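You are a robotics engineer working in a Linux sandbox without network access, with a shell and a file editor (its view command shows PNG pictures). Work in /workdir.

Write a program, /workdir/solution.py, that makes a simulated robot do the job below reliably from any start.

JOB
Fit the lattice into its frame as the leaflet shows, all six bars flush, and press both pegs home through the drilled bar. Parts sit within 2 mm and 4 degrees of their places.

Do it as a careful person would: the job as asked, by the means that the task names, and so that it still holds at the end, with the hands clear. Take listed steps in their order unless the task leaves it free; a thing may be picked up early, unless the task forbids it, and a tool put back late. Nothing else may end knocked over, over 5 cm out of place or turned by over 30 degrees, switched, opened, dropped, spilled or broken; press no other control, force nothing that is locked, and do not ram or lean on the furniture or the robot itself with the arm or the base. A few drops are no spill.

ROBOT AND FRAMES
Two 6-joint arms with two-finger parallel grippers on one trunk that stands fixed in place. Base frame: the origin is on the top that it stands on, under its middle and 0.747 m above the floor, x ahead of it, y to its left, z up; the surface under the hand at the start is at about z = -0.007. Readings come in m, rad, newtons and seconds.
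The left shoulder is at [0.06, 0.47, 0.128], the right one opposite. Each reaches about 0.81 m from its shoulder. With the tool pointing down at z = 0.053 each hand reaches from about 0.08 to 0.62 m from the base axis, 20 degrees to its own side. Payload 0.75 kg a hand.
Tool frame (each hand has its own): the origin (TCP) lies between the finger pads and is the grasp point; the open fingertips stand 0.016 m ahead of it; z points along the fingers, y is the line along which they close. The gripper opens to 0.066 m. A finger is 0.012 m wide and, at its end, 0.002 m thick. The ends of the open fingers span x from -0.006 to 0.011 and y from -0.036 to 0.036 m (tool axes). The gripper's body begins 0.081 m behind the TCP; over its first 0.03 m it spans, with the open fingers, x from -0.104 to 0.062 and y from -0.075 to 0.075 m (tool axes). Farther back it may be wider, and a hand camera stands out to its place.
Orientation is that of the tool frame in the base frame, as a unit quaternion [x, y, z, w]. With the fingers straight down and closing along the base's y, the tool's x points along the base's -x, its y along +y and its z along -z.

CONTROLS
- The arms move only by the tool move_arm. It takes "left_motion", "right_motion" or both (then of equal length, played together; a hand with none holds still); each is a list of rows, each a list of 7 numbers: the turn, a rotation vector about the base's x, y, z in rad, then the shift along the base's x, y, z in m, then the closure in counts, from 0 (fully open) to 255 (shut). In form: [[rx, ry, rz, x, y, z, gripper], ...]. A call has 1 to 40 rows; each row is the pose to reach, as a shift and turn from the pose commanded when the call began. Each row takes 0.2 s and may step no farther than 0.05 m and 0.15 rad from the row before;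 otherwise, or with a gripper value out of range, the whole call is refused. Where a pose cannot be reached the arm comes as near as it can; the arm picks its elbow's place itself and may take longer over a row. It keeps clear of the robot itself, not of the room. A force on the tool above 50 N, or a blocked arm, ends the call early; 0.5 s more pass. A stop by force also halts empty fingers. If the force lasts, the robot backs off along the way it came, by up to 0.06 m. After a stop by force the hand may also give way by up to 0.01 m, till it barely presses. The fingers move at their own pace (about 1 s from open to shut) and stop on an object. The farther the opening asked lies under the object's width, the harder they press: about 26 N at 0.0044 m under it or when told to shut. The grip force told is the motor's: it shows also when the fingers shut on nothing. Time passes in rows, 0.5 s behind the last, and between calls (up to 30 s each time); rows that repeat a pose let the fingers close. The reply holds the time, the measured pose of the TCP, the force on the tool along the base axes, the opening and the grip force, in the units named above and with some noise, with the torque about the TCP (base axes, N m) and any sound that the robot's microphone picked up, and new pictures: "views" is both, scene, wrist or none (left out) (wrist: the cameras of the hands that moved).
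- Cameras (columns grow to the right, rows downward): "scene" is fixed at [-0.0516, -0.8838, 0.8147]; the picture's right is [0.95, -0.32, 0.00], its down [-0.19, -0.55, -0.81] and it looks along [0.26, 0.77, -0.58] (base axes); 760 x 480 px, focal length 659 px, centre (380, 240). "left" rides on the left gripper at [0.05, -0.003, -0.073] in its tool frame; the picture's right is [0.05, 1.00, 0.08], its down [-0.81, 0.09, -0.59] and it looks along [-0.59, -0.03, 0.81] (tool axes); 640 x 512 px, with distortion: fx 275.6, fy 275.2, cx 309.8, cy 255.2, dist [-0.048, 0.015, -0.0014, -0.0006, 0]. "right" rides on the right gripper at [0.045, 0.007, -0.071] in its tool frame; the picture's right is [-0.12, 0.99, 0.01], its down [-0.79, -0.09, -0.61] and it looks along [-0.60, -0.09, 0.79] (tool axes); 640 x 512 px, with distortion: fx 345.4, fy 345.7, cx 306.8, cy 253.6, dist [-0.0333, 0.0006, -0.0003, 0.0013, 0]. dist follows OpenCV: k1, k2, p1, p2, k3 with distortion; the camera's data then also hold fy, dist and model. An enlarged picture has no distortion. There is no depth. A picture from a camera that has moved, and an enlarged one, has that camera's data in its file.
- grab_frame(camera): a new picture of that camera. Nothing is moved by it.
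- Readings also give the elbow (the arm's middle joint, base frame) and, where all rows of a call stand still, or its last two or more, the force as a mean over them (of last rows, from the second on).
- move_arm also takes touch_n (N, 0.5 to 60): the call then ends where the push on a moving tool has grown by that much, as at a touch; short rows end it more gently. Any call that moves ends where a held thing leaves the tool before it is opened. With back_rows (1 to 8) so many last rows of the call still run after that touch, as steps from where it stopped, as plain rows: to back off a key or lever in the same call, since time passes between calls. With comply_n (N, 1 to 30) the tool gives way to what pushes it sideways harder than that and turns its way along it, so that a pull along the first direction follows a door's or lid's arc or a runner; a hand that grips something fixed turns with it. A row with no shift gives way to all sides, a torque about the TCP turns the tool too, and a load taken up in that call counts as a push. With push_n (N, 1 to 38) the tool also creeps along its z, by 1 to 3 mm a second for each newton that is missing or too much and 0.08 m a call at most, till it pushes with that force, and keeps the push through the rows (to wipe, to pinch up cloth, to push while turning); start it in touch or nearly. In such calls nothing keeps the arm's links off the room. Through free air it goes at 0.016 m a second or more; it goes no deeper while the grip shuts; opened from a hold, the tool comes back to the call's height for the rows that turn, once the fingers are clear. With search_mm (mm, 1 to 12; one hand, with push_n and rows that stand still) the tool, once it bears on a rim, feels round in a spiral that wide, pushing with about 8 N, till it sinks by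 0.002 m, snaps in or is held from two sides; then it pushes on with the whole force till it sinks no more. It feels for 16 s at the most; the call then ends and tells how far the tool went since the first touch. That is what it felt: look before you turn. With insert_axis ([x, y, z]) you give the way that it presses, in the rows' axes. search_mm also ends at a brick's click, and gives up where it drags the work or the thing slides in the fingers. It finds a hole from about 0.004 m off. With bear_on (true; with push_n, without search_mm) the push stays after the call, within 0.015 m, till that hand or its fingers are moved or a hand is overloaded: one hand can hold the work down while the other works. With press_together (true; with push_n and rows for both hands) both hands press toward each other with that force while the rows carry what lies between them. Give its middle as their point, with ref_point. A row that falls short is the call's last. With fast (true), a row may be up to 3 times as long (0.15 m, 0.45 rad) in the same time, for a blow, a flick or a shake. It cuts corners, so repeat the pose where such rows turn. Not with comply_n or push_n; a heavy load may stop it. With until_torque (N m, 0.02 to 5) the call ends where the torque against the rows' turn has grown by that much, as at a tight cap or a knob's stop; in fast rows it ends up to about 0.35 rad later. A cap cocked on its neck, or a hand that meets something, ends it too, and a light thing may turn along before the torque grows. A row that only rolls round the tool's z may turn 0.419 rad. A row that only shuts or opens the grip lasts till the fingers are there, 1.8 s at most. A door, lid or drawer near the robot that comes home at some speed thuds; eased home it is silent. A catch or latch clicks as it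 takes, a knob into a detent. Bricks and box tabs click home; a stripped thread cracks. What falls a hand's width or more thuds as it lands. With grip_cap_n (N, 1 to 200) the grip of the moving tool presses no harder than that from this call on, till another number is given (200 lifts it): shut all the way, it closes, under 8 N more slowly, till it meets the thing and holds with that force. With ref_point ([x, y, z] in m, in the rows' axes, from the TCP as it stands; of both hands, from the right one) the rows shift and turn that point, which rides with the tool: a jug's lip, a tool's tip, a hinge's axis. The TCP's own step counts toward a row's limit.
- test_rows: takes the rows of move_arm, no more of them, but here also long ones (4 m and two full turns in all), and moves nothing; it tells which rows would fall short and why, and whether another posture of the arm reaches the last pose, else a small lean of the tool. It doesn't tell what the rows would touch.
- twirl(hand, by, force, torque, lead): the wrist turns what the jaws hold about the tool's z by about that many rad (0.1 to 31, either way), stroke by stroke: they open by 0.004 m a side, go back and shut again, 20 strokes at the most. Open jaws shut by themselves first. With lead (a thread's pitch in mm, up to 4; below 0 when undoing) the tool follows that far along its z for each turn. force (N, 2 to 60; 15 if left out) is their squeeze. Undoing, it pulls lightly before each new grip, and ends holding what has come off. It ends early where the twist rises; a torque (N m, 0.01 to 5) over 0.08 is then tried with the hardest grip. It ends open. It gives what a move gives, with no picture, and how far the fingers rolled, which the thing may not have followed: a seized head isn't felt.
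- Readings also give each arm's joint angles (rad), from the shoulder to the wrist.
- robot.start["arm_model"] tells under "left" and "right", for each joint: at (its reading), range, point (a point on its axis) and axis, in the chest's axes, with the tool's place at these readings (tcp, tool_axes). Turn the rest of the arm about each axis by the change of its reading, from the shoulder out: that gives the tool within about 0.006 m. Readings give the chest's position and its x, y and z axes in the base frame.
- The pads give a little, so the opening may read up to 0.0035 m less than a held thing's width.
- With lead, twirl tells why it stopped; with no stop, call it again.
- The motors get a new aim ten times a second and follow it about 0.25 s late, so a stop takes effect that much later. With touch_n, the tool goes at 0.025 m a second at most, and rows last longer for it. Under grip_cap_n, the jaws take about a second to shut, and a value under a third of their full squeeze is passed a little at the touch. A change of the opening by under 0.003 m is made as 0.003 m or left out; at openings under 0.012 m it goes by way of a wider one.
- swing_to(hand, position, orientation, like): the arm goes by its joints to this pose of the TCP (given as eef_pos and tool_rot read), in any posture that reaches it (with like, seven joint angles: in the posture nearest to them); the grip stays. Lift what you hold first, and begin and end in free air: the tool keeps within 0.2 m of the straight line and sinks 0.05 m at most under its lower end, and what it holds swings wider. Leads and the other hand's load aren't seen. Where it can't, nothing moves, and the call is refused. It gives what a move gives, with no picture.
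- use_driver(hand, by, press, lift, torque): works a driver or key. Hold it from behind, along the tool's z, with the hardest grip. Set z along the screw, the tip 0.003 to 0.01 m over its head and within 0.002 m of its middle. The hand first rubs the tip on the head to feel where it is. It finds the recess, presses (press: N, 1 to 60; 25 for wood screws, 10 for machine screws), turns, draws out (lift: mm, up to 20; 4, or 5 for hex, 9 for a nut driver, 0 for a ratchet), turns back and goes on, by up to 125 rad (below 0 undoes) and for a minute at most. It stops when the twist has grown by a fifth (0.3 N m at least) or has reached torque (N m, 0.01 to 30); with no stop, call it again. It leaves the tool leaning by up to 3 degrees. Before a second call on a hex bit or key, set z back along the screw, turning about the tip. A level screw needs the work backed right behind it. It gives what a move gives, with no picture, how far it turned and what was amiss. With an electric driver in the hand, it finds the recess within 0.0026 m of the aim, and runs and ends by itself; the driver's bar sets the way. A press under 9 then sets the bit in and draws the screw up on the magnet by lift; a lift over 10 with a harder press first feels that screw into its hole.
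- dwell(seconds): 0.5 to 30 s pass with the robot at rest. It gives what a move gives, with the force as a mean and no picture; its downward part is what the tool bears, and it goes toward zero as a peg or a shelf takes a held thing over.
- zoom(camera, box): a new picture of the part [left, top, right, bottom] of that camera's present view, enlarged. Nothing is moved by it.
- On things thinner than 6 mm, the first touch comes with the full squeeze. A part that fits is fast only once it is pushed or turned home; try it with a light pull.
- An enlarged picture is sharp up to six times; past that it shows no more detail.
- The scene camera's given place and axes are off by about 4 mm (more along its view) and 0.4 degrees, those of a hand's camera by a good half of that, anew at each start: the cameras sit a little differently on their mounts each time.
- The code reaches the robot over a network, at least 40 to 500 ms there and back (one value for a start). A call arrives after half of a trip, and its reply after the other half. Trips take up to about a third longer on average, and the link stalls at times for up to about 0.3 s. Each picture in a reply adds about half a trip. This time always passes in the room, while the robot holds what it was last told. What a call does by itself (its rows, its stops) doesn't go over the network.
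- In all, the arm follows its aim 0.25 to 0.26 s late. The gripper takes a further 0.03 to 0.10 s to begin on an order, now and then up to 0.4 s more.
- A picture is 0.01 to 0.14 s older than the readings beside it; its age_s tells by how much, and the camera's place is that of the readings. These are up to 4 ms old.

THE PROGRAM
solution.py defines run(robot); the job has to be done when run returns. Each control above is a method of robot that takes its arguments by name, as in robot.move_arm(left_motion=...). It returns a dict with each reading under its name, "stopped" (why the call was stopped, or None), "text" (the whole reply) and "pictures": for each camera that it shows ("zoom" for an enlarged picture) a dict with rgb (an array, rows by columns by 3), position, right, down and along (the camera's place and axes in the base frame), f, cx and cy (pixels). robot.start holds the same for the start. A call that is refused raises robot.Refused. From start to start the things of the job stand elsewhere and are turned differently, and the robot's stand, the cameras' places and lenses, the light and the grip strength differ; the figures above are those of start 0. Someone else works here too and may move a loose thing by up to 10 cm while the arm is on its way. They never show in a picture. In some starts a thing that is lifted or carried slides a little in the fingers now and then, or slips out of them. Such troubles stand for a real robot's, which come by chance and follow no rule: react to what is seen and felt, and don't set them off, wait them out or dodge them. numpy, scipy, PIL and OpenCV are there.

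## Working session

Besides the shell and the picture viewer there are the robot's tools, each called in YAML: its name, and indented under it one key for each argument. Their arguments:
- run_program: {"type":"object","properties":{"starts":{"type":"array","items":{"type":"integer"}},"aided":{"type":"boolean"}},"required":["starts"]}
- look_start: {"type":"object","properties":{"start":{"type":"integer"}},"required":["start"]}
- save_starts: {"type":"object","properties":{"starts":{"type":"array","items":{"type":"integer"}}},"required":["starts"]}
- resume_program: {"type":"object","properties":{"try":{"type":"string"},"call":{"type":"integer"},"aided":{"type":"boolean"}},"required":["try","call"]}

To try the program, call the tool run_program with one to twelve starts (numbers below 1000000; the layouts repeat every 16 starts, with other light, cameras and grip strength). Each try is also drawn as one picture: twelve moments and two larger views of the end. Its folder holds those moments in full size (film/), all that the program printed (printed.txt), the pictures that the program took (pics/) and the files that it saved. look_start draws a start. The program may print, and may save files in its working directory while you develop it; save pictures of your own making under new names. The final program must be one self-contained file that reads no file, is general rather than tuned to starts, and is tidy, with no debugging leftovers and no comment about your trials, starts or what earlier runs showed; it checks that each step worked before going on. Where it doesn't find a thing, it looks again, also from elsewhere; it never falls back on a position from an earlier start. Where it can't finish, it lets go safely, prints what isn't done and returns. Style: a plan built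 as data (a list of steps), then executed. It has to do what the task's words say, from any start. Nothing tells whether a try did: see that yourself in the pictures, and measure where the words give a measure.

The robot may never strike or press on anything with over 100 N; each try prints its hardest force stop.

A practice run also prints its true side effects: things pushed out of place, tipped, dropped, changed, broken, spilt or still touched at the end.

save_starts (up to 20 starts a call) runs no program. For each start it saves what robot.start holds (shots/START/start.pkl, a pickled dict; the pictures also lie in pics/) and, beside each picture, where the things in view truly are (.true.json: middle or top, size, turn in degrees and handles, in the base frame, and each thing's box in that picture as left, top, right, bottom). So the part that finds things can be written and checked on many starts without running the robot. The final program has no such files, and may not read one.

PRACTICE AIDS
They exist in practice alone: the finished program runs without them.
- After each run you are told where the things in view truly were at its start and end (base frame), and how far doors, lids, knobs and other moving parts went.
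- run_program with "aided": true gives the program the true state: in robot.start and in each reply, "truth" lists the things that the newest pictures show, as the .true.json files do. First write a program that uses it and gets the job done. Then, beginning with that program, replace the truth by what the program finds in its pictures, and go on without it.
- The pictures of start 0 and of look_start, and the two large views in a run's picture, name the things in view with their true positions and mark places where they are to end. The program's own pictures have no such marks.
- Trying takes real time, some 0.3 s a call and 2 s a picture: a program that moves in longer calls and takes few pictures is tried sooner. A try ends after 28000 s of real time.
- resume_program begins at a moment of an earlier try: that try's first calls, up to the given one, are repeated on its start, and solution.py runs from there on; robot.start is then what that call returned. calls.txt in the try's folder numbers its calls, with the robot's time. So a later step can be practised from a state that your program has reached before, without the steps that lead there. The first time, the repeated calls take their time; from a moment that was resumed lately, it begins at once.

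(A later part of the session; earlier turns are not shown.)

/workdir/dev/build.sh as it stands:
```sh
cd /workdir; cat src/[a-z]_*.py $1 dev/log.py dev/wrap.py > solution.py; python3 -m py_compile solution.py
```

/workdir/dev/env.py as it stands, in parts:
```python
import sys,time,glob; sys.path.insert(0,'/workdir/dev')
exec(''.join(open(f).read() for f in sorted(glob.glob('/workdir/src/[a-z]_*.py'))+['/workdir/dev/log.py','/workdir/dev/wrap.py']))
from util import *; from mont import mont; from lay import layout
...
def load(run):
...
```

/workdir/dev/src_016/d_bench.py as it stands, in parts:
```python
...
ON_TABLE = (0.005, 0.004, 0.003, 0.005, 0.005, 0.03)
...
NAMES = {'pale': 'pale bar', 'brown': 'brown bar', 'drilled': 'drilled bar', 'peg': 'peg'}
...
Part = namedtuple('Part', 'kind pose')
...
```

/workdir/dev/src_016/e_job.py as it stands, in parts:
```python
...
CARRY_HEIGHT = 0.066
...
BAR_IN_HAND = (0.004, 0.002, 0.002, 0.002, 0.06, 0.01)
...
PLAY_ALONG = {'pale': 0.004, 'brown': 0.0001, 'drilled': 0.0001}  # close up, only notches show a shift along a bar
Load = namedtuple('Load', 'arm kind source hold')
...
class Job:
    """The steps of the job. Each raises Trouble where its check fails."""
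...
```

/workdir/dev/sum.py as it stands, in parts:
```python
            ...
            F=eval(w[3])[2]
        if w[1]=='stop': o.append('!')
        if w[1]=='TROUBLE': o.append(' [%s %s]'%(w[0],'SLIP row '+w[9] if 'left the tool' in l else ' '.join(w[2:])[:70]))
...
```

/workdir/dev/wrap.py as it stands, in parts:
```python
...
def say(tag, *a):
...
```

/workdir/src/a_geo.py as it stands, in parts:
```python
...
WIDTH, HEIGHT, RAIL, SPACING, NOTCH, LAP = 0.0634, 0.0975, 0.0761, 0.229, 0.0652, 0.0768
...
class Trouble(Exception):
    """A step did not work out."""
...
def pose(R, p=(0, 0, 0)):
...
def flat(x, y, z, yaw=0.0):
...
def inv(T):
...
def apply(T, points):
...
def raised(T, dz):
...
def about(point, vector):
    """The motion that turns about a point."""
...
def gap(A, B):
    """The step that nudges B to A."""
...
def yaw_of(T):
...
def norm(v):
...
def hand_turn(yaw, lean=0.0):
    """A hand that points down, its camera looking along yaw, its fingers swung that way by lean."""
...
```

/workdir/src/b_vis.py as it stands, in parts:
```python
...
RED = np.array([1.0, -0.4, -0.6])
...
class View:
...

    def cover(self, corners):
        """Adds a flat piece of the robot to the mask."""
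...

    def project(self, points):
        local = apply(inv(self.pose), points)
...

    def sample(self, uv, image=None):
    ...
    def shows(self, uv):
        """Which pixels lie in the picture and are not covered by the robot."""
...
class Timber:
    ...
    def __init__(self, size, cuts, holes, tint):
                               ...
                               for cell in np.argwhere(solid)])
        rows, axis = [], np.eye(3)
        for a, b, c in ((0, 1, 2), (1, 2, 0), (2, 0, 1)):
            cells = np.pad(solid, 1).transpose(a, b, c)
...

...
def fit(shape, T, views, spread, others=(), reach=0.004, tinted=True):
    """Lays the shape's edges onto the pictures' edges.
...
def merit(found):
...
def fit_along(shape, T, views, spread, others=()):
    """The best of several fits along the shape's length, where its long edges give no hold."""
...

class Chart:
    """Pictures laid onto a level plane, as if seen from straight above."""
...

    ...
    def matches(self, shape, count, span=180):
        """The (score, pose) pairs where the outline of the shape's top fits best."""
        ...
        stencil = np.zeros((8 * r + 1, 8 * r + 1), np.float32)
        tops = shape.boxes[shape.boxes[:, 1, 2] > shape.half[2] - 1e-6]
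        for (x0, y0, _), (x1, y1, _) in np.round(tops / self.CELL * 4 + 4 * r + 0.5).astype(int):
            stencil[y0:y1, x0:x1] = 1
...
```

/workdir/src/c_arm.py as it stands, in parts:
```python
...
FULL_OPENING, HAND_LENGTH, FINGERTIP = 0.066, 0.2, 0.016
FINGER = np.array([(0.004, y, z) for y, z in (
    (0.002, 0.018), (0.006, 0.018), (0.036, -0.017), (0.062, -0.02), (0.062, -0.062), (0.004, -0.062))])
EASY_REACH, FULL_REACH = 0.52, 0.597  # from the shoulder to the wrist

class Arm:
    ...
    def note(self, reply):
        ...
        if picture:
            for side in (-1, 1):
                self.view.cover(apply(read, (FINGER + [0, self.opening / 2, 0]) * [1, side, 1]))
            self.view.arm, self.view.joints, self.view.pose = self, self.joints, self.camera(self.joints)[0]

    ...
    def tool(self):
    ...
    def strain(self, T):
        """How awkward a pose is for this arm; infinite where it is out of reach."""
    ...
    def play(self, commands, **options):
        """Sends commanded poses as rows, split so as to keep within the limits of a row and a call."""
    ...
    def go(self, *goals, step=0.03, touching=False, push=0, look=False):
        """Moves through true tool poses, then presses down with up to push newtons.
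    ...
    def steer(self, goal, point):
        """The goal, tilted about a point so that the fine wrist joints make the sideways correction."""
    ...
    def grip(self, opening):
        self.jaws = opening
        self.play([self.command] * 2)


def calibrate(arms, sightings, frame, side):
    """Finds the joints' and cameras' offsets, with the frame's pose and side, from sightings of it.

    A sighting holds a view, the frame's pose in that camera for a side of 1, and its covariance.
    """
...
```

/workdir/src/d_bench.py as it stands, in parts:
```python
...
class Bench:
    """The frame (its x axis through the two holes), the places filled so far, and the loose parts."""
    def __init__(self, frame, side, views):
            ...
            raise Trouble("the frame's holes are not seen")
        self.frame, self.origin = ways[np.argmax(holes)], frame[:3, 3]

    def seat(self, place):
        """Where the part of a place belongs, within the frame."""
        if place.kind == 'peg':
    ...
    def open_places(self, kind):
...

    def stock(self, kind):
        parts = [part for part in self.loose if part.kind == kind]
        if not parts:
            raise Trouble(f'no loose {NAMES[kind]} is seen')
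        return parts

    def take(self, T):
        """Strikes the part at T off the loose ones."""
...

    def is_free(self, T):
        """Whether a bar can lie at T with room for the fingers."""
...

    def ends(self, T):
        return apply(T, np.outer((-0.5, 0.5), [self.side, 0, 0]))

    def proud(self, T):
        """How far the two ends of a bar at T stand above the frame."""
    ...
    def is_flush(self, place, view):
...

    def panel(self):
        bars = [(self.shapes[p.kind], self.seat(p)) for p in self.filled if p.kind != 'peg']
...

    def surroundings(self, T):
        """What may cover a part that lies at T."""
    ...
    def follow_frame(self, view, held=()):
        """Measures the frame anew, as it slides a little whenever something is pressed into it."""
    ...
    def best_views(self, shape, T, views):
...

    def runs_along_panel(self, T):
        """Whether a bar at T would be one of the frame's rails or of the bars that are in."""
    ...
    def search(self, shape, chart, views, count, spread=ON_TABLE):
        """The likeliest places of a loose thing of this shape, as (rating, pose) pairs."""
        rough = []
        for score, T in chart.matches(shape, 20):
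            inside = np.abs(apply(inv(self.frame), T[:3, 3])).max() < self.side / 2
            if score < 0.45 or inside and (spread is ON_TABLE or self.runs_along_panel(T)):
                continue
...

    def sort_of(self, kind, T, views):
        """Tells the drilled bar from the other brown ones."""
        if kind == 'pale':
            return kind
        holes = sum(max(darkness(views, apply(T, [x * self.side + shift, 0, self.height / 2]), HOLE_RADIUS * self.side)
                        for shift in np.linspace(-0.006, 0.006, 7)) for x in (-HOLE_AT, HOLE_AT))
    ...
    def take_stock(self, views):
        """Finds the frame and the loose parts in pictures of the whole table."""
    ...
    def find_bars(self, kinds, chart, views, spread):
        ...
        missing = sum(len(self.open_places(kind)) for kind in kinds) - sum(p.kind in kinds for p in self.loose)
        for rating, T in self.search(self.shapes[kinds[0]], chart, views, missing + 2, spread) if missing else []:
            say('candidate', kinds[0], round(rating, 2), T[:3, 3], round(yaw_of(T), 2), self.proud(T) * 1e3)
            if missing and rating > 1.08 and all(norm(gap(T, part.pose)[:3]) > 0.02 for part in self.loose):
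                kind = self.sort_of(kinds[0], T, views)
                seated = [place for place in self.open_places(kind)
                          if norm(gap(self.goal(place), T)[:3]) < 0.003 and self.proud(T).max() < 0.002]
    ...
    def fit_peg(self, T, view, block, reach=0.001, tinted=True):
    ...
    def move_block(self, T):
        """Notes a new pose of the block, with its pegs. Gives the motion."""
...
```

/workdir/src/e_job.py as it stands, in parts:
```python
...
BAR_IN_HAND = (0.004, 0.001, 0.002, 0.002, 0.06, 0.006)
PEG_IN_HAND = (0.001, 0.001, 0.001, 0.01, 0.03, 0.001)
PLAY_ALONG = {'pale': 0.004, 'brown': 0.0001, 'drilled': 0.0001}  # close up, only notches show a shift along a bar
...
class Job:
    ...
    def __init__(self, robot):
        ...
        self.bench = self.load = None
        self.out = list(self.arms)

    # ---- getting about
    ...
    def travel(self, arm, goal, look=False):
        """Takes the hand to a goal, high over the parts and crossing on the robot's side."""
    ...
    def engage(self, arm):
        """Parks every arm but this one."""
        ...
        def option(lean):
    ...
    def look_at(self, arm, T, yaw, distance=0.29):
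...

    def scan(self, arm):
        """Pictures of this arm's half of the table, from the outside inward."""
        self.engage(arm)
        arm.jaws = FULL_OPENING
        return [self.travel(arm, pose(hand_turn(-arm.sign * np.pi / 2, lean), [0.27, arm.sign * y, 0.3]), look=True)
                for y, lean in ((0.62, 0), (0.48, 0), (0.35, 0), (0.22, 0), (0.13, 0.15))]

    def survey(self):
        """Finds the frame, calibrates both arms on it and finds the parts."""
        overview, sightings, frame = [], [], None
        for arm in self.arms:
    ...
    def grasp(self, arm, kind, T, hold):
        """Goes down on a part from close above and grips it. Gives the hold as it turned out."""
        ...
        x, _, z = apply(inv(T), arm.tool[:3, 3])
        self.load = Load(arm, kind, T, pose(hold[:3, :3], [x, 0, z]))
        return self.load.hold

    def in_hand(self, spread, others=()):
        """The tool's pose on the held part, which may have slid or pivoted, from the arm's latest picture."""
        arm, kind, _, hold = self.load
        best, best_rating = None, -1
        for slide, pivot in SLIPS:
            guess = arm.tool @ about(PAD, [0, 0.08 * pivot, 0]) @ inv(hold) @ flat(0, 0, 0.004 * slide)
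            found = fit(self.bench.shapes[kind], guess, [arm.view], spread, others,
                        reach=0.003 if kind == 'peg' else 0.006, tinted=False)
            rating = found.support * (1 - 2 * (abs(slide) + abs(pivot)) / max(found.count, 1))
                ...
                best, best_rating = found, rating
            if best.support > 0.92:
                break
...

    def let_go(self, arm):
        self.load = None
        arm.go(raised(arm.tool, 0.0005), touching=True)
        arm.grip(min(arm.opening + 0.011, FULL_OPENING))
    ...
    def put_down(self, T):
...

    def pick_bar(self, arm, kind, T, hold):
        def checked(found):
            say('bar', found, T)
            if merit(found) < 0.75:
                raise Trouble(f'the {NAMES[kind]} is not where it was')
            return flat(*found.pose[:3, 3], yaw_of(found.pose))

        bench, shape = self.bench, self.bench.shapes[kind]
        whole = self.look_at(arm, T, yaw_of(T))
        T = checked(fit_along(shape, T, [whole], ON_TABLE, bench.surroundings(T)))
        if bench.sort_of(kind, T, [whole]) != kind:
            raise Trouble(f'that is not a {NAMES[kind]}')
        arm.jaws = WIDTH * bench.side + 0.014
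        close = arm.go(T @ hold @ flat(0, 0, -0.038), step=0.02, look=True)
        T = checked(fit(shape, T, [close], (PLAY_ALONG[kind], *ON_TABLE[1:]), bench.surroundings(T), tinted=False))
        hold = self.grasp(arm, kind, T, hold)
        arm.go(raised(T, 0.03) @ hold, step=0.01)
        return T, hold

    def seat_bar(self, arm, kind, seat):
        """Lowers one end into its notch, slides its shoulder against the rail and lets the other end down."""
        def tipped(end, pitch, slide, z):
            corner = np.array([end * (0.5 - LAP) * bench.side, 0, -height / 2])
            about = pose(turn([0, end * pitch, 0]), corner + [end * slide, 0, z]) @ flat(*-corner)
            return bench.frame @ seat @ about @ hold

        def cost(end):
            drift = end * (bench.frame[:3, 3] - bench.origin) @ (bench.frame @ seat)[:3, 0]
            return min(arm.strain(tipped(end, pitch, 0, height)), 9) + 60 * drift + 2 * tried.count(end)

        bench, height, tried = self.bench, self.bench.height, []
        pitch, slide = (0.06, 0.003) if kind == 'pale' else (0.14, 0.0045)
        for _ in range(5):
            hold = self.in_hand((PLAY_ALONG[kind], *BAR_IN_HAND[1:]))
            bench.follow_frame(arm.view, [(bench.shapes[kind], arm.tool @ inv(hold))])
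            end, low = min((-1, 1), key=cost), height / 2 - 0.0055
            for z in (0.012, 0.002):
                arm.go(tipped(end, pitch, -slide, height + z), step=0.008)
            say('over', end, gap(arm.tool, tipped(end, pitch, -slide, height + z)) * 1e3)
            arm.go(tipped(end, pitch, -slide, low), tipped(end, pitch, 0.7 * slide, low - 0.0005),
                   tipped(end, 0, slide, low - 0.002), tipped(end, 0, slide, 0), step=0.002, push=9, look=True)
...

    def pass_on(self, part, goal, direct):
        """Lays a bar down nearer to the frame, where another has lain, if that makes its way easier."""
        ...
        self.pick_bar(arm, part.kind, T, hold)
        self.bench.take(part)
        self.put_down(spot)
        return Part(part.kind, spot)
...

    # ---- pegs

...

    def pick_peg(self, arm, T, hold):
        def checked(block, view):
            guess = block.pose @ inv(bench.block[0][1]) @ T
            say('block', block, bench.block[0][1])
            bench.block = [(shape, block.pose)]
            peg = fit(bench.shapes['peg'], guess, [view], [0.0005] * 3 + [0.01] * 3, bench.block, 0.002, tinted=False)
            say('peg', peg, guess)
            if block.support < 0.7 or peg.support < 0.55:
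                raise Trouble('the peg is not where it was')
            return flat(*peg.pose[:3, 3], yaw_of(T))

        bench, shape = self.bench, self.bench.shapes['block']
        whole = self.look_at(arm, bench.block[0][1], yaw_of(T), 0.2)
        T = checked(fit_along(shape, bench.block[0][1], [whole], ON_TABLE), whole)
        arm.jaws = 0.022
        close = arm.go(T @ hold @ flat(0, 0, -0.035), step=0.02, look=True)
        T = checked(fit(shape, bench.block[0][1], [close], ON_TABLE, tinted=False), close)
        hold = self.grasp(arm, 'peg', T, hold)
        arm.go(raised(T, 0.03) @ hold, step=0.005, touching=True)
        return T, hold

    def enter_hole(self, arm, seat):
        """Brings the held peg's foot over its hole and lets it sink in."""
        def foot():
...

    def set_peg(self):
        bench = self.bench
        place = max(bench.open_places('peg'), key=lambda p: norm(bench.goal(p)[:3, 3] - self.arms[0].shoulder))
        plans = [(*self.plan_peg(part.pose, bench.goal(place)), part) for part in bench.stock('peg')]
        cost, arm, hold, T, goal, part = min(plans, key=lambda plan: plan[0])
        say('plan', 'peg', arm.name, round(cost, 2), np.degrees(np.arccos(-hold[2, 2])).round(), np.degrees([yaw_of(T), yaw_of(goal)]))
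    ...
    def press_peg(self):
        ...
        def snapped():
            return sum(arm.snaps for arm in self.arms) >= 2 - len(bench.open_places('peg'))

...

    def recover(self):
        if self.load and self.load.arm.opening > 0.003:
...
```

View /workdir/v/m.png

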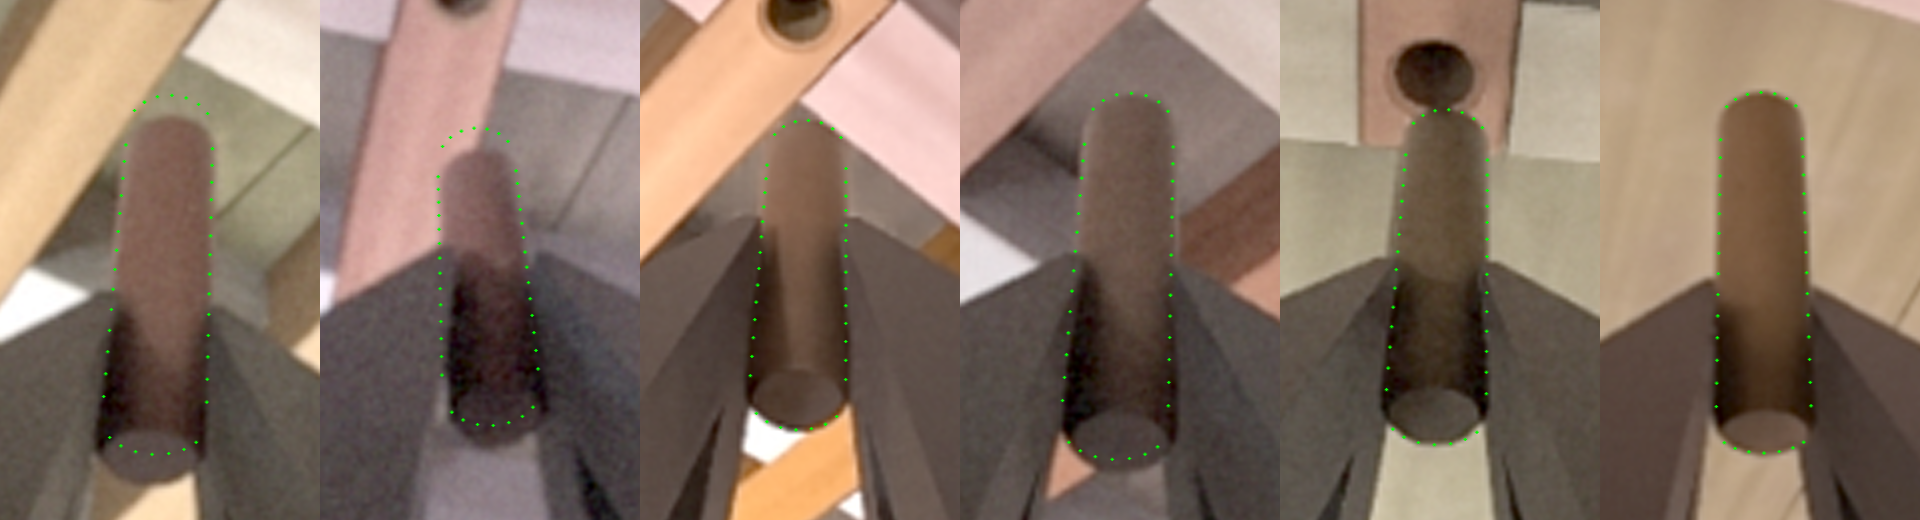

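```bash
cd /workdir && cat > dev/ed.py <<'E'
def sub(f,a,b):
    s=open(f).read(); assert s.count(a)==1,(f,a,s.count(a)); open(f,'w').write(s.replace(a,b))
def cut(f,a,b,new):
    s=open(f).read(); i=s.index(a); j=s.index(b,i) if b else len(s); open(f,'w').write(s[:i]+new+s[j:])
A,B,C,D,J=['/workdir/src/'+x for x in ('a_geo.py','b_vis.py','c_arm.py','d_bench.py','e_job.py')]
E
PYTHONPATH=dev python3 - <<'E'
from ed import *
cut(B,'    def cover(','    def project(','''    def mask(self, corners, covered):
        """Notes whether the robot covers what lies within these corners."""
        outline = np.linspace(corners, np.roll(corners, -1, 0), 8, axis=1).reshape(-1, 3)
        cv2.fillPoly(self.robot_mask, [self.project(outline).astype(np.int32)], int(covered))

''')
sub(C,'''            for side in (-1, 1):
                self.view.cover(apply(read, (FINGER + [0, self.opening / 2, 0]) * [1, side, 1]))
''','''            half = self.opening / 2
            self.view.mask(apply(read, BETWEEN_FINGERS * [1, half + 0.002, 1]), False)
            for side in (-1, 1):
                self.view.mask(apply(read, (FINGER + [0, half, 0]) * [1, side, 1]), True)
''')
sub(C,'EASY_REACH, FULL_REACH','''BETWEEN_FINGERS = np.array([(0.004, -1, -0.062), (0.004, 1, -0.062), (0.004, 1, 0.06), (0.004, -1, 0.06)])
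EASY_REACH, FULL_REACH''')
sub(J,'PEG_IN_HAND = (0.001, 0.001, 0.001,','PEG_IN_HAND = (0.002, 0.001, 0.0015,')
E
sed -i 's/if f.support<(0.75 if kind==.peg. else 0.88)/if f.support<(2 if kind=="peg" else 0.88)/' dev/t13.py; python3 dev/t13.py | sed 's/ w0//g'
```

```text
015_start0 2 125 drR 0.43>0.95 x0.0 y0.4 z4.4 p-8 w17 | 141 peL 0.92>0.98 x1.1 y-0.4 z1.7 p3 | 142 peL 0.91>0.98 x-0.2 y-0.0 z0.3 p-3 | 148 peL 0.75>0.93 x-0.9 y0.0 z0.6 p12
015_start1 2 104 drL 0.86>0.94 x0.0 y-0.1 z-3.9 p113 | 119 peL 1.00>1.00 x0.7 y-0.2 z0.5 p-10 | 120 peL 0.68>0.90 x-0.2 y0.0 z0.1 p-1
015_start2 0 134 peL 1.00>1.00 x-0.2 y0.1 z0.1 p-8 | 135 peL 0.64>0.98 x-2.7 y0.1 z2.8 p-68 | 161 peL 0.92>0.95 x-0.5 y0.1 z0.2 p9 | 162 peL 0.77>0.93 x-0.2 y-0.0 z0.1 p4
015_start3 6 95 brL 0.92>0.99 x-1.0 y-0.1 z-1.0 p78 w-9 e[22. 10.] | 97 brL 0.57>0.86 x-0.0 y0.0 z-0.6 p15 | 129 brL 0.59>0.94 x0.0 y0.0 z4.2 p46 w-10 e[35. 37.] | 178 brR 0.90>1.00 x-1.5 y-0.2 z6.0 p21 w-8 e[24. 23.]
015_start4 1 120 peL 1.00>1.00 x-0.5 y-0.3 z0.8 p9 | 121 peL 1.00>1.00 x-0.3 y-0.0 z0.3 p-1 | 179 peL 0.71>0.95 x-0.1 y-0.7 z0.1 p1 | 180 peL 0.70>0.95 x-0.2 y0.2 z0.0 p0
015_start5 0 
016_start10 0 146 peL 0.97>0.98 x-0.2 y0.3 z0.2 p-1 | 148 peL 1.00>1.00 x-0.1 y-0.0 z0.1 p-3 | 157 peL 0.97>0.98 x-0.1 y-0.0 z0.0 p-3 | 186 peL 0.79>0.95 x0.7 y0.4 z1.8 p16 | 188 peL 0.89>0.93 x-0.4 y0.0 z0.4 p-1
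016_start11 8 29 paL 0.55>0.89 x0.4 y-0.0 z-5.0 p99 | 32 paL 0.89>0.91 x0.2 y0.1 z2.8 p-115 w1 e[-0. -0.] | 73 brL 0.74>0.98 x-0.0 y-0.4 z-1.0 p67 w4 | 77 brL 1.00>0.93 x-1.1 y0.4 z0.1 p-79 w-4 e[-1.  1.] | 120 peL 0.95>0.92 x0.7 y0.3 z0.2 p-11 | 122 peL 0.95>0.92 x-0.1 y-0.0 z0.1 p-3 | 162 peL 0.84>0.82 x1.8 y0.2 z0.6 p-7 | 164 peL 0.80>0.90 x0.1 y0.1 z-0.1 p-6
016_start12 0 120 peL 0.95>0.98 x0.2 y0.6 z1.5 p0 | 122 peL 0.95>0.98 x-0.4 y-0.0 z0.3 p-6
016_start13 1 32 paL 0.97>0.96 x-0.2 y-0.2 z2.6 p-86 w-7 e[ 0. 25.] | 125 peL 0.94>0.98 x-0.3 y0.1 z0.6 p0 | 127 peL 0.97>0.98 x-0.2 y0.0 z0.1 p-1 | 155 peL 0.86>0.93 x0.9 y-0.1 z0.9 p-67 | 157 peL 0.79>0.90 x-1.3 y0.0 z0.4 p84
016_start14 1 108 brL 0.47>0.99 x-0.6 y0.1 z12.3 p-19 w-1 e[ 9. 14.] | 143 brL 0.59>0.95 x0.3 y0.2 z17.4 p-21 w-6 e[ 9. 13.] | 169 brR 0.99>0.99 x1.4 y0.3 z6.0 p6 e[22. 24.]
016_start15 1 107 drR 0.88>0.94 x0.1 y-0.2 z4.6 p6 w4 | 123 peL 1.00>0.98 x0.6 y-0.1 z1.0 p-1 | 125 peL 0.92>0.90 x-0.3 y-0.1 z0.3 p-1 | 151 peL 0.88>0.95 x1.3 y-0.0 z1.4 p9 | 153 peL 0.91>0.98 x-0.4 y-0.1 z0.5 p1
016_start8 2 124 drL 0.85>0.95 x0.0 y-0.1 z-2.8 p69 | 130 drL 0.83>0.93 x-0.1 y0.2 z8.3 p-96 w-2 | 157 peL 0.94>0.98 x-0.8 y-0.2 z0.9 p0 | 159 peL 0.97>1.00 x-0.5 y-0.0 z0.3 p-2 | 198 peL 0.89>0.90 x0.4 y0.2 z0.1 p0 | 200 peL 0.86>0.90 x-0.2 y-0.0 z0.2 p0
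016_start9 2 135 peL 0.96>1.00 x0.3 y-0.0 z1.1 p3 | 137 peL 0.92>1.00 x-0.3 y0.0 z0.3 p-3 | 166 peL 0.88>0.95 x1.1 y0.1 z1.5 p12 | 168 peL 0.88>0.93 x-0.4 y0.0 z0.5 p3
```

```bash
cd /workdir && PYTHONPATH=dev python3 - <<'E'
from ed import *
sub(J,'PEG_IN_HAND = (0.002, 0.001, 0.0015,','PEG_IN_HAND = (0.0015, 0.001, 0.002,')
sub(J,'''        best, best_rating = None, -1
''','''        reach, enough = (0.003, 0.6) if kind == 'peg' else (0.006, 0.92)
        best, best_rating = None, -1
''')
sub(J,'''[arm.view], spread, others,
                        reach=0.003 if kind == 'peg' else 0.006, tinted=False)''','[arm.view], spread, others, reach, tinted=False)')
sub(J,'if best.support > 0.92:','if best.support > enough:')
sub(J,'''        self.out = list(self.arms)
''','''        self.out, self.looks = list(self.arms), 0
''')
cut(J,'    def scan(','    def survey(','''    def scan(self, arm):
        """Pictures of this arm's half of the table, from the outside inward, each time from a new line."""
        self.engage(arm)
        arm.jaws = FULL_OPENING
        dx, dy = ((0, 0), (0.035, -0.04), (-0.025, 0.04))[self.looks % 3]
        stations = [pose(hand_turn(-arm.sign * np.pi / 2, lean), [0.27 + dx, arm.sign * (y + dy * (lean == 0)), 0.3])
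                    for y, lean in ((0.62, 0), (0.48, 0), (0.35, 0), (0.22, 0), (0.13, 0.15))]
        return [self.travel(arm, T, look=True) for T in stations]

''')
cut(J,'    def pick_bar(','    def pass_on(','''    def pick_bar(self, arm, kind, T, hold):
        """Measures a bar from above and from close by, and lifts it. Gives its pose and the hold."""
        def checked(found):
            say('bar', found, T)
            if merit(found) < 0.75:
                raise Trouble(f'the {NAMES[kind]} is not where it was')
            return found.pose if spread is PROPPED else flat(*found.pose[:3, 3], yaw_of(found.pose))

        bench, shape = self.bench, self.bench.shapes[kind]
        spread = PROPPED if bench.proud(T).max() > 0.007 else ON_TABLE
        whole = self.look_at(arm, T, yaw_of(T))
        T = checked(fit_along(shape, T, [whole], spread, bench.surroundings(T)))
        if bench.sort_of(kind, T, [whole]) != kind:
            raise Trouble(f'that is not a {NAMES[kind]}')
        arm.jaws = WIDTH * bench.side + 0.014
        close = arm.go(T @ hold @ flat(0, 0, -0.038), step=0.02, look=True)
        T = checked(fit(shape, T, [close], (PLAY_ALONG[kind], *spread[1:]), bench.surroundings(T), tinted=False))
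        self.load = Load(arm, kind, T, self.grasp(arm, kind, T, hold))
        bench.take(T)
        arm.go(raised(T, 0.03) @ self.load.hold, step=0.01)
        return T, self.load.hold

    def seat_bar(self, arm, kind, seat):
        """Lowers one end into its notch, slides its shoulder against the rail and lets the other end down."""
        def tipped(end, pitch, slide, z):
            corner = np.array([end * (0.5 - LAP) * bench.side, 0, -height / 2])
            return bench.frame @ seat @ flat(end * slide, 0, z) @ about(corner, [0, end * pitch, 0]) @ hold

        def cost(end):
            drift = end * (bench.frame[:3, 3] - bench.origin) @ (bench.frame @ seat)[:3, 0]
            return min(arm.strain(tipped(end, pitch, 0, height)), 9) + 60 * drift + 2 * tried.count(end)

        bench, height, tried, first_hold = self.bench, self.bench.height, [], self.load.hold
        pitch, slide = (0.06, 0.003) if kind == 'pale' else (0.14, 0.0045)
        for _ in range(6):
            hold = self.in_hand((PLAY_ALONG[kind], *BAR_IN_HAND[1:]))
            bench.follow_frame(arm.view, [(bench.shapes[kind], arm.tool @ inv(hold))])
            end, low = min((-1, 1), key=cost), height / 2 - 0.0055
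            arm.go(tipped(end, pitch, -slide, height + 0.014), step=0.008)
            for z in (0.007, 0.004, 0.003, 0.002):
                over = tipped(end, pitch, -slide, height + z)
                trim = arm.steer(over, (over @ inv(hold))[:3, 3]) @ inv(over)
                arm.go(trim @ over, step=0.003)
                aside = apply(inv(bench.frame @ seat), bench.ends(arm.tool @ inv(hold)))[:, 1]
                say('over', end, aside * 1e3, gap(arm.tool, over) * 1e3)
                if z < 0.005 and np.abs(aside).max() < 0.0005:
                    break
            arm.go(*[trim @ tipped(end, *stage) for stage in (
                (pitch, -slide, low), (pitch, 0.7 * slide, low - 0.0005), (0, slide, low - 0.002), (0, slide, 0))],
                step=0.002, push=9, look=True)
            T = arm.tool @ inv(self.in_hand(BAR_IN_HAND, [(bench.panel(), bench.frame)]))
            say('ends', bench.proud(T) * 1e3)
            if bench.proud(T).max() < 0.004:
                return
            tried.append(end)
            slide += 0.001
            if first_hold[2, 3] - self.load.hold[2, 3] > 0.005:
                say('regrasp')
                self.let_go(arm)
                self.load = self.load._replace(hold=self.grasp(arm, kind, T, first_hold))
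            arm.go(raised(arm.tool, height), step=0.006, touching=True)
            arm.go(raised(bench.frame @ seat, CARRY_HEIGHT) @ self.load.hold, step=0.012, look=True)
        raise Trouble(f'the {NAMES[kind]} does not go in')

''')
sub(J,'''        self.load = Load(arm, kind, T, pose(hold[:3, :3], [x, 0, z]))
        return self.load.hold
''','''        return pose(hold[:3, :3], [x, 0, z])
''')
sub(J,'''    def let_go(self, arm):
        self.load = None
''','''    def let_go(self, arm):
''')
cut(J,'    def pass_on(','    # ---- pegs','''    def pass_on(self, kind, T, goal, direct):
        """Lays a bar down nearer to the frame, where another has lain, if that makes its way easier."""
        options = []
        for spot in self.bench.free_spots():
            first = self.plan_bar(T, spot)
            options.append((first[0] + self.plan_bar(spot, goal)[0], *first[1:]))
        cost, arm, hold, start, spot = min(options, key=lambda option: option[0], default=[np.inf] * 5)
        say('relay', round(direct, 1), round(cost, 1))
        if cost + 2 >= direct:
            return T
        self.pick_bar(arm, kind, start, hold)
        self.put_down(spot)
        self.bench.loose.append(Part(kind, spot))
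        return spot

    def fit_bar(self, kind, count):
        """Fits a bar of this kind, so that count of them are in."""
        bench = self.bench
        if bench.count(kind) >= count:
            return
        place = max(bench.open_places(kind), key=lambda p: bench.goal(p)[1, 3])
        T = max(bench.stock(kind), key=lambda T: T[1, 3] + 2 * (bench.proud(T).max() > 0.007))
        cost, arm, hold, T, goal = self.plan_bar(T, bench.goal(place))
        if cost > 5:
            cost, arm, hold, T, goal = self.plan_bar(self.pass_on(kind, T, goal, cost), goal)
        say('plan', kind, arm.name, round(cost, 2), np.degrees(np.arccos(-hold[2, 2])).round(), np.degrees([yaw_of(T), yaw_of(goal)]))
        if cost == np.inf:
            raise Trouble(f'the {NAMES[kind]} is out of reach')
        T, hold = self.pick_bar(arm, kind, T, hold)
        arm.go(*[S @ hold for S in self.bar_route(T, goal)], step=0.02, look=True)
        self.seat_bar(arm, kind, inv(bench.frame) @ goal)
        self.let_go(arm)
        bench.confirm(place, self.look_at(arm, bench.frame, -arm.sign * 1.4))

''')
cut(J,'    def pick_peg(','    def enter_hole(','''    def pick_peg(self, arm, T, hold):
        """Measures a peg in its block, twice, and draws it out. Gives its pose and the hold."""
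        def checked(block, view):
            say('block', block, bench.block[0][1])
            guess = bench.move_block(block.pose) @ T
            peg = bench.fit_peg(guess, view, block.pose, reach=0.002, tinted=False)
            say('peg', peg, guess)
            if block.support < 0.7 or peg.support < 0.55:
                raise Trouble('the peg is not where it was')
            return flat(*peg.pose[:3, 3], yaw_of(T))

        bench, shape = self.bench, self.bench.shapes['block']
        whole = self.look_at(arm, bench.block[0][1], yaw_of(T), 0.2)
        T = checked(fit_along(shape, bench.block[0][1], [whole], ON_TABLE), whole)
        arm.jaws = 0.022
        close = arm.go(T @ hold @ flat(0, 0, -0.035), step=0.02, look=True)
        T = checked(fit(shape, bench.block[0][1], [close], ON_TABLE, tinted=False), close)
        self.load = Load(arm, 'peg', T, self.grasp(arm, 'peg', T, hold))
        bench.take(T)
        arm.go(raised(T, 0.03) @ self.load.hold, step=0.005, touching=True)
        return T, self.load.hold

''')
sub(J,'''    def set_peg(self):
''','''    def set_peg(self):
        """Stands a peg in a hole of the drilled bar."""
''')
sub(J,'''        plans = [(*self.plan_peg(part.pose, bench.goal(place)), part) for part in bench.stock('peg')]
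        cost, arm, hold, T, goal, part = min(plans, key=lambda plan: plan[0])''','''        plans = [self.plan_peg(T, bench.goal(place)) for T in bench.stock('peg')]
        cost, arm, hold, T, goal = min(plans, key=lambda plan: plan[0])''')
sub(J,'''        bench.take(part)
''','')
cut(J,'    def recover(',None,'''    # ---- ending

    def inspect(self):
        """Looks the finished panel over."""
        arm = self.arms[self.looks % 2]
        self.bench.follow_frame(self.look_at(arm, self.bench.frame, -arm.sign * 1.4))
        for place in self.bench.filled:
            if place.kind != 'peg' and not self.bench.is_flush(place, arm.view):
                raise Trouble(f'a {NAMES[place.kind]} does not look flush')

    def free_hands(self):
        """Puts back what a hand holds, and lifts the hands clear."""
        load, self.load = self.load, None
        if load and load.arm.jaws == 0 and load.arm.holds():
            self.load = load
            self.put_down(load.source)
        for arm in self.out:
            if arm.tool[2, 3] < 0.09:
                self.let_go(arm)

    def start_over(self):
        """Frees the hands and looks at the whole table again."""
        self.free_hands()
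        self.looks += 1
        if self.bench:
            self.bench.take_stock([view for arm in self.arms for view in self.scan(arm)])

    def withdraw(self):
        self.free_hands()
        self.engage(None)


# ---------------------------------------------------------------- the plan

Step = namedtuple('Step', 'title action arguments', defaults=[()])
PLAN = [
    Step('find the frame and the parts', Job.survey),
    Step('fit the first pale bar', Job.fit_bar, ('pale', 1)),
    Step('fit the second pale bar', Job.fit_bar, ('pale', 2)),
    Step('fit the third pale bar', Job.fit_bar, ('pale', 3)),
    Step('fit the first brown bar', Job.fit_bar, ('brown', 1)),
    Step('fit the second brown bar', Job.fit_bar, ('brown', 2)),
    Step('fit the drilled bar', Job.fit_bar, ('drilled', 1)),
    Step('set the first peg', Job.set_peg),
    Step('press the first peg home', Job.press_peg),
    Step('set the second peg', Job.set_peg),
    Step('press the second peg home', Job.press_peg),
    Step('check that all bars are flush', Job.inspect),
]
LAST_STEP = Step('take the hands away', Job.withdraw)
ATTEMPTS = 5


def carry_out(robot, job, step):
    """Tries a step till its checks pass. Tells whether they did."""
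    for attempt in range(ATTEMPTS):
        try:
            if attempt and step is not LAST_STEP:
                job.start_over()
            step.action(job, *step.arguments)
            return True
        except (Trouble, robot.Refused) as trouble:
            say('TROUBLE', trouble)
            print(f'Trying to {step.title}: {trouble}')
    return False


def run(robot):
    job = Job(robot)
    left_over = list(itertools.dropwhile(lambda step: carry_out(robot, job, step), PLAN))
    if not carry_out(robot, job, LAST_STEP):
        left_over.append(LAST_STEP)
    say('NOT' if left_over else 'DONE')
    print('Not done: ' + '; '.join(step.title for step in left_over) if left_over else 'All steps are done.')
''')
sub(J,'''        load, self.load = self.load, None
        if load and load.arm.jaws == 0 and load.arm.holds():
            self.load = load
            self.put_down(load.source)
''','''        if self.load and self.load.arm.holds():
            self.put_down(self.load.source)
''')
sub(C,'''        self.play([self.command] * 2)
''','''        self.play([self.command] * 2)

    def holds(self):
        """Whether something keeps the fingers from shutting."""
        self.play([self.command] * 4)
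        return self.jaws == 0 and self.opening > 0.003
''')
sub(D,'''    def stock(self, kind):
        parts = [part for part in self.loose if part.kind == kind]
        if not parts:
            raise Trouble(f'no loose {NAMES[kind]} is seen')
        return parts
''','''    def count(self, kind):
        return sum(place.kind == kind for place in self.filled)

    def stock(self, kind):
        """The poses of the loose parts of a kind."""
        poses = [part.pose for part in self.loose if part.kind == kind]
        if not poses:
            raise Trouble(f'no loose {NAMES[kind]} is seen')
        return poses
''')
cut(D,'    def is_free(','    def ends(','''    def free_spots(self):
        """Where bars have lain and there is still room for one, with the fingers."""
        def room(T):
            line = np.linspace(*self.ends(T), 20)
            return min((np.abs(apply(inv(S), line)) - shape.half)[:, :2].max(1).min() for shape, S in things)

        things = [(self.shapes['frame'], self.frame)] + self.block + [(self.shapes[p.kind], p.pose) for p in self.loose]
        return [T for T in self.vacated if room(T) > 0.018]

''')
sub(D,'''    def panel(self):''','''    def confirm(self, place, view):
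        """Notes a place as filled, if the view shows its bar flush."""
        self.filled.append(place)
        try:
            self.follow_frame(view)
            if not self.is_flush(place, view):
                raise Trouble(f'the {NAMES[place.kind]} is not flush')
        except Trouble:
            self.filled.pop()
            raise

    def panel(self):''')
sub(J,">= 2 - len(bench.open_places('peg'))",">= bench.count('peg')")
E
cat > dev/t9.py <<'E'
from env import *
import env
for run in sys.argv[1:]:
    try: job,V=load(run); FT,L=job.FT,job.L
    except Exception: continue
    W=V[:5]+V[9:14]; o=[]
    env.say=lambda t,*a:o.append('h%.2f'%a[0] if t=='holes' and np.ndim(a[0])==0 else '%s%.2f%s'%(a[0][:2],a[1],a[3] if a[0]=='block' else '') if t=='candidate' else '')
    t0=time.time(); b=Bench(FT,L,V[:18]); b.take_stock(W)
    print(run[5:],round(time.time()-t0),''.join(p.kind[0] if p.kind!='peg' else 'i' for p in b.loose),' '.join(o))
E
python3 dev/t9.py runs/01[56]_start*
```

```text
015_start0 6 pppbbdii   pa1.20 pa1.18 pa1.14 br1.33 h0.03 br1.22 h0.16 br1.19 h1.13 br1.02 br0.97 bl1.20[1. 1.] bl1.02[0. 0.] bl1.01[0.19 0.33]
015_start1 6 pppbbdii   pa1.23 pa1.23 pa1.23 pa0.93 pa0.92 br1.31 h0.02 br1.25 h0.00 br1.25 h1.12 br1.21 br1.20 bl1.23[0.93 0.81] bl0.85[0.04 0.11] bl0.82[0. 0.]
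015_start2 7 pppdbbii   pa1.24 pa1.21 pa1.21 pa1.02 pa0.95 br1.32 h1.39 br1.31 h0.01 br1.26 h0.00 br1.17 br1.10 bl1.25[1. 1.] bl1.03[0.19 0.4 ] bl1.00[0.33 0.26]
015_start3 6 pppbbdii   pa1.19 pa1.17 pa1.17 pa0.83 pa0.80 br1.20 h0.00 br1.16 h0.01 br1.12 h1.35 br0.97 bl1.11[1. 1.] bl0.82[0. 0.] bl0.78[0.3  0.44]
015_start4 7 pppdbbii   pa1.21 pa1.20 pa1.18 pa0.98 pa0.97 br1.33 h1.39 br1.30 h0.02 br1.30 h0.00 br1.03 br1.01 bl1.19[0.89 0.85] bl0.95[0.   0.04] bl0.94[0.37 0.  ]
015_start5 7 pppbbdii   pa1.19 pa1.19 pa1.17 pa0.90 pa0.85 br1.29 h0.01 br1.28 h0.01 br1.24 h1.35 br1.10 br1.07 bl1.25[0.93 1.  ] bl1.10[0.   0.07] bl1.00[0. 0.]
016_start10 7 pppbbdii   pa1.21 pa1.21 pa1.17 pa0.92 pa0.82 br1.29 h0.02 br1.25 h0.01 br1.24 h1.40 br1.03 br1.00 bl1.23[1. 1.] bl0.81[0. 0.] bl0.81[0.26 0.07]
016_start11 7 pppbdbii   pa1.20 pa1.16 pa1.13 pa0.91 pa0.89 br1.28 h0.00 br1.22 h1.07 br1.22 h0.02 br1.07 br1.04 bl1.21[1. 1.] bl0.79[0.22 0.15] bl0.75[0.11 0.15]
016_start12 7 pppbbdii   pa1.23 pa1.20 pa1.13 pa0.90 pa0.88 br1.28 h0.04 br1.24 h0.01 br1.19 h1.04 br1.02 br1.00 bl1.27[1. 1.] bl0.95[0.11 0.15] bl0.86[0.07 0.15]
016_start13 7 pppdbbii   pa1.23 pa1.22 pa1.22 pa0.95 pa0.92 br1.31 h1.43 br1.28 h0.01 br1.25 h0.00 br1.21 br1.02 bl1.29[1. 1.] bl0.97[0.15 0.22] bl0.95[0. 0.]
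016_start14 7 pppbbdii   pa1.25 pa1.24 pa1.23 pa0.98 pa0.92 br1.31 h0.01 br1.30 h0.01 br1.25 h1.45 br1.14 br1.10 bl1.25[1. 1.] bl0.99[0.15 0.22] bl0.95[0.04 0.37]
016_start15 7 pppbbdii   pa1.22 pa1.21 pa1.17 pa0.89 pa0.84 br1.29 h0.03 br1.23 h0.02 br1.20 h1.45 br1.07 br1.02 bl1.19[1. 1.] bl0.77[0.44 0.15] bl0.74[0.   0.08]
016_start8 7 pppbbdii   pa1.27 pa1.23 pa1.22 pa0.96 pa0.94 br1.32 h0.01 br1.30 h0.06 br1.23 h1.32 br1.22 br1.08 bl1.19[1. 1.] bl1.02[0. 0.] bl1.01[0. 0.]
016_start9 7 pppdbbii   pa1.25 pa1.22 pa1.22 pa0.98 pa0.95 br1.31 h1.28 br1.29 h0.01 br1.26 h0.16 br1.21 br1.13 bl1.26[1. 1.] bl1.03[0.12 0.  ] bl0.98[0.07 0.15]
```

```bash
cd /workdir && cat > dev/t17.py <<'E'
from env import *
import env
env.say=lambda *a:0
def red(shape,T,v):
    tops=shape.boxes[shape.boxes[:,1,2]>shape.half[2]-1e-6]
    P=tops.mean(1); P[:,2]=shape.half[2]
    uv=v.project(apply(T,P)); c=np.log(v.sample(uv)[v.shows(uv)]+12)
    return np.median(c@RED) if len(c) else np.nan
for run in sys.argv[1:]:
    try: job,V=load(run); FT,L=job.FT,job.L
    except Exception: continue
    lay=[t for n,kw,o in [x for x in job.log if x[0]!='note'][:22] for t in o.get('truth',[])]
    W=V[:5]+V[9:14]
    b=Bench(FT,L,V[:18]); chart = Chart(W, b.frame[2, 3] + b.height / 2, (-0.1, -0.72), (0.7, 0.78)); o=[]
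    fr={a:np.nanmedian([red(b.shapes['frame'],b.frame,v) for v in W if v.arm is a]) for a in job.arms}
    for r,T in b.search(b.shapes['brown'],chart,W,7):
        t=min(lay,key=lambda t:np.hypot(*(T[:2,3]-t['centre'][:2]))); v=b.best_views(b.shapes['brown'],T,W)[0]
        if r>0.98: o.append('%s %.2f/%.2f'%(t['name'][:4],r,red(b.shapes['brown'],T,v)-fr[v.arm]))
    print(run[5:],' '.join(o))
E
python3 dev/t17.py runs/01[56]_start*
```

```text
015_start0 brow 1.33/0.47 brow 1.22/0.25 dril 1.19/0.23 pale 1.02/-0.12
015_start1 brow 1.31/0.42 brow 1.25/0.18 dril 1.25/0.28 pale 1.21/-0.09 pale 1.20/-0.09 pale 1.17/-0.09 shor 1.05/-0.05
015_start2 dril 1.32/0.31 brow 1.31/0.26 brow 1.26/0.49 pale 1.17/-0.05 pale 1.10/-0.08 pale 1.06/-0.09 guid 1.01/0.27
015_start3 brow 1.20/0.40 brow 1.16/0.21 dril 1.12/0.26
015_start4 dril 1.33/0.36 brow 1.30/0.53 brow 1.30/0.35 shor 1.03/-0.04 pale 1.01/-0.04
015_start5 brow 1.29/0.75 brow 1.28/0.35 dril 1.24/0.41 pale 1.10/-0.06 pale 1.07/-0.02
016_start10 brow 1.29/0.53 brow 1.25/0.34 dril 1.24/0.31 pale 1.03/0.01 pale 1.00/-0.04
016_start11 brow 1.28/0.53 dril 1.22/0.30 brow 1.22/0.19 pale 1.07/-0.09 pale 1.04/-0.08 shor 1.02/-0.08
016_start12 brow 1.28/0.43 brow 1.24/0.25 dril 1.19/0.29 pale 1.02/-0.06 shor 1.00/-0.06 pale 0.99/-0.10
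016_start13 dril 1.31/0.34 brow 1.28/0.56 brow 1.25/0.37 pale 1.21/-0.09 pale 1.02/-0.16 pale 1.00/-0.16
016_start14 brow 1.31/0.28 brow 1.30/0.60 dril 1.25/0.32 pale 1.14/-0.04 pale 1.10/-0.09 pale 1.10/-0.07 shor 1.07/-0.07
016_start15 brow 1.29/0.41 brow 1.23/0.21 dril 1.20/0.25 shor 1.07/-0.02 pale 1.02/-0.08 pale 0.99/-0.11
016_start8 brow 1.32/0.48 brow 1.30/0.23 dril 1.23/0.29 pale 1.22/-0.14 pale 1.08/-0.11 pale 1.03/-0.17
016_start9 dril 1.31/0.27 brow 1.29/0.36 brow 1.26/0.16 pale 1.21/-0.10 shor 1.13/-0.07 pale 1.13/-0.14 pale 1.08/-0.11
```

```bash
cd /workdir && PYTHONPATH=dev python3 - <<'E'
from ed import *
sub(B,'''class Chart:''','''def redness(shape, T, views):
    """How red the top of a piece of timber is."""
    points = shape.tops.mean(1) * [1, 1, 0] + [0, 0, shape.half[2]]
    pixels = [(view, view.project(apply(T, points))) for view in views]
    colours = np.concatenate([view.sample(uv)[view.shows(uv)] for view, uv in pixels])
    return np.median(np.log(colours + 12) @ RED) if len(colours) else 0.0


class Chart:''')
sub(B,'''        rows, axis = [], np.eye(3)
''','''        self.tops = self.boxes[self.boxes[:, 1, 2] > self.half[2] - 1e-6]
        rows, axis = [], np.eye(3)
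''')
sub(B,'''        tops = shape.boxes[shape.boxes[:, 1, 2] > shape.half[2] - 1e-6]
''','')
sub(B,'np.round(tops / self.CELL','np.round(shape.tops / self.CELL')
sub(D,'''    def sort_of(self, kind, T, views):
        """Tells the drilled bar from the other brown ones."""
        if kind == 'pale':
            return kind
''','''    def sort_of(self, T, views):
        """Tells the bars apart: by their colour against the frame's, and by their holes."""
        shape = self.shapes['brown']
        view = self.best_views(shape, T, views)[0]
        if redness(shape, T, [view]) < self.frame_redness[view.arm] + 0.08:
            return 'pale'
''')
sub(D,'''        self.frame, self.origin = ways[np.argmax(holes)], frame[:3, 3]
''','''        self.frame, self.origin = ways[np.argmax(holes)], frame[:3, 3]
        self.frame_redness = {arm: redness(self.shapes['frame'], frame, [view for view in views if view.arm is arm])
                              for arm in {view.arm for view in views}}
''')
sub(D,'''            if missing and rating > 1.08 and all(norm(gap(T, part.pose)[:3]) > 0.02 for part in self.loose):
                kind = self.sort_of(kinds[0], T, views)
''','''            kind = self.sort_of(T, views)
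            if missing and rating > 1.06 and kind in kinds and not self.runs_along(T, [p.pose for p in self.loose]):
''')
sub(D,'missing + 2, spread)','missing + 3, spread)')
cut(D,'    def runs_along_panel(','        for score, T in chart.matches(shape, 20)','''    def runs_along(self, T, lines):
        """Whether a bar at T is the same as one at any of these poses."""
        return any((np.abs(apply(inv(S), self.ends(T)))[:, :2] < (self.side, 0.012)).all() for S in lines)

    def search(self, shape, chart, views, count, spread=ON_TABLE):
        """The likeliest places of a loose thing of this shape, as (rating, pose) pairs."""
        rails = [flat(0, 0, 0, n * np.pi / 2) @ flat(0, (1 - RAIL) / 2 * self.side, 0) for n in range(4)]
        built = [self.frame @ at for at in rails + [at for _, at in self.panel().members[1:]]]
        rough = []
''')
sub(D,'self.runs_along_panel(T)','self.runs_along(T, built)')
sub(J,'bench.sort_of(kind, T, [whole])','bench.sort_of(T, [whole])')
E
python3 dev/t9.py runs/016_start{9,10} ; sed -i "s/if w\[1\]=='stop': o.append('!')/if w[1]=='stop': o.append('!')\n        if w[1] in('regrasp','relay','NOT'): o.append(' '+' '.join(w[1:]))/" dev/sum.py; sh dev/build.sh
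```

```text
016_start9 7 pppdbbii   pa1.25 pa1.22 pa1.22 pa0.98 h1.29 pa0.95 pa0.91 h0.16 br1.31 h1.28 br1.29 h0.01 br1.26 h0.16 br1.21 br1.13 br1.13 bl1.26[1. 1.] bl1.03[0.12 0.  ] bl0.98[0.07 0.15]
016_start10 7 pppbbdii   pa1.21 pa1.21 pa1.17 pa0.92 h0.00 pa0.82 h1.41 pa0.82 br1.29 h0.02 br1.25 h0.01 br1.24 h1.40 br1.03 br1.00 br0.90 bl1.23[1. 1.] bl0.81[0. 0.] bl0.81[0.26 0.07]
```

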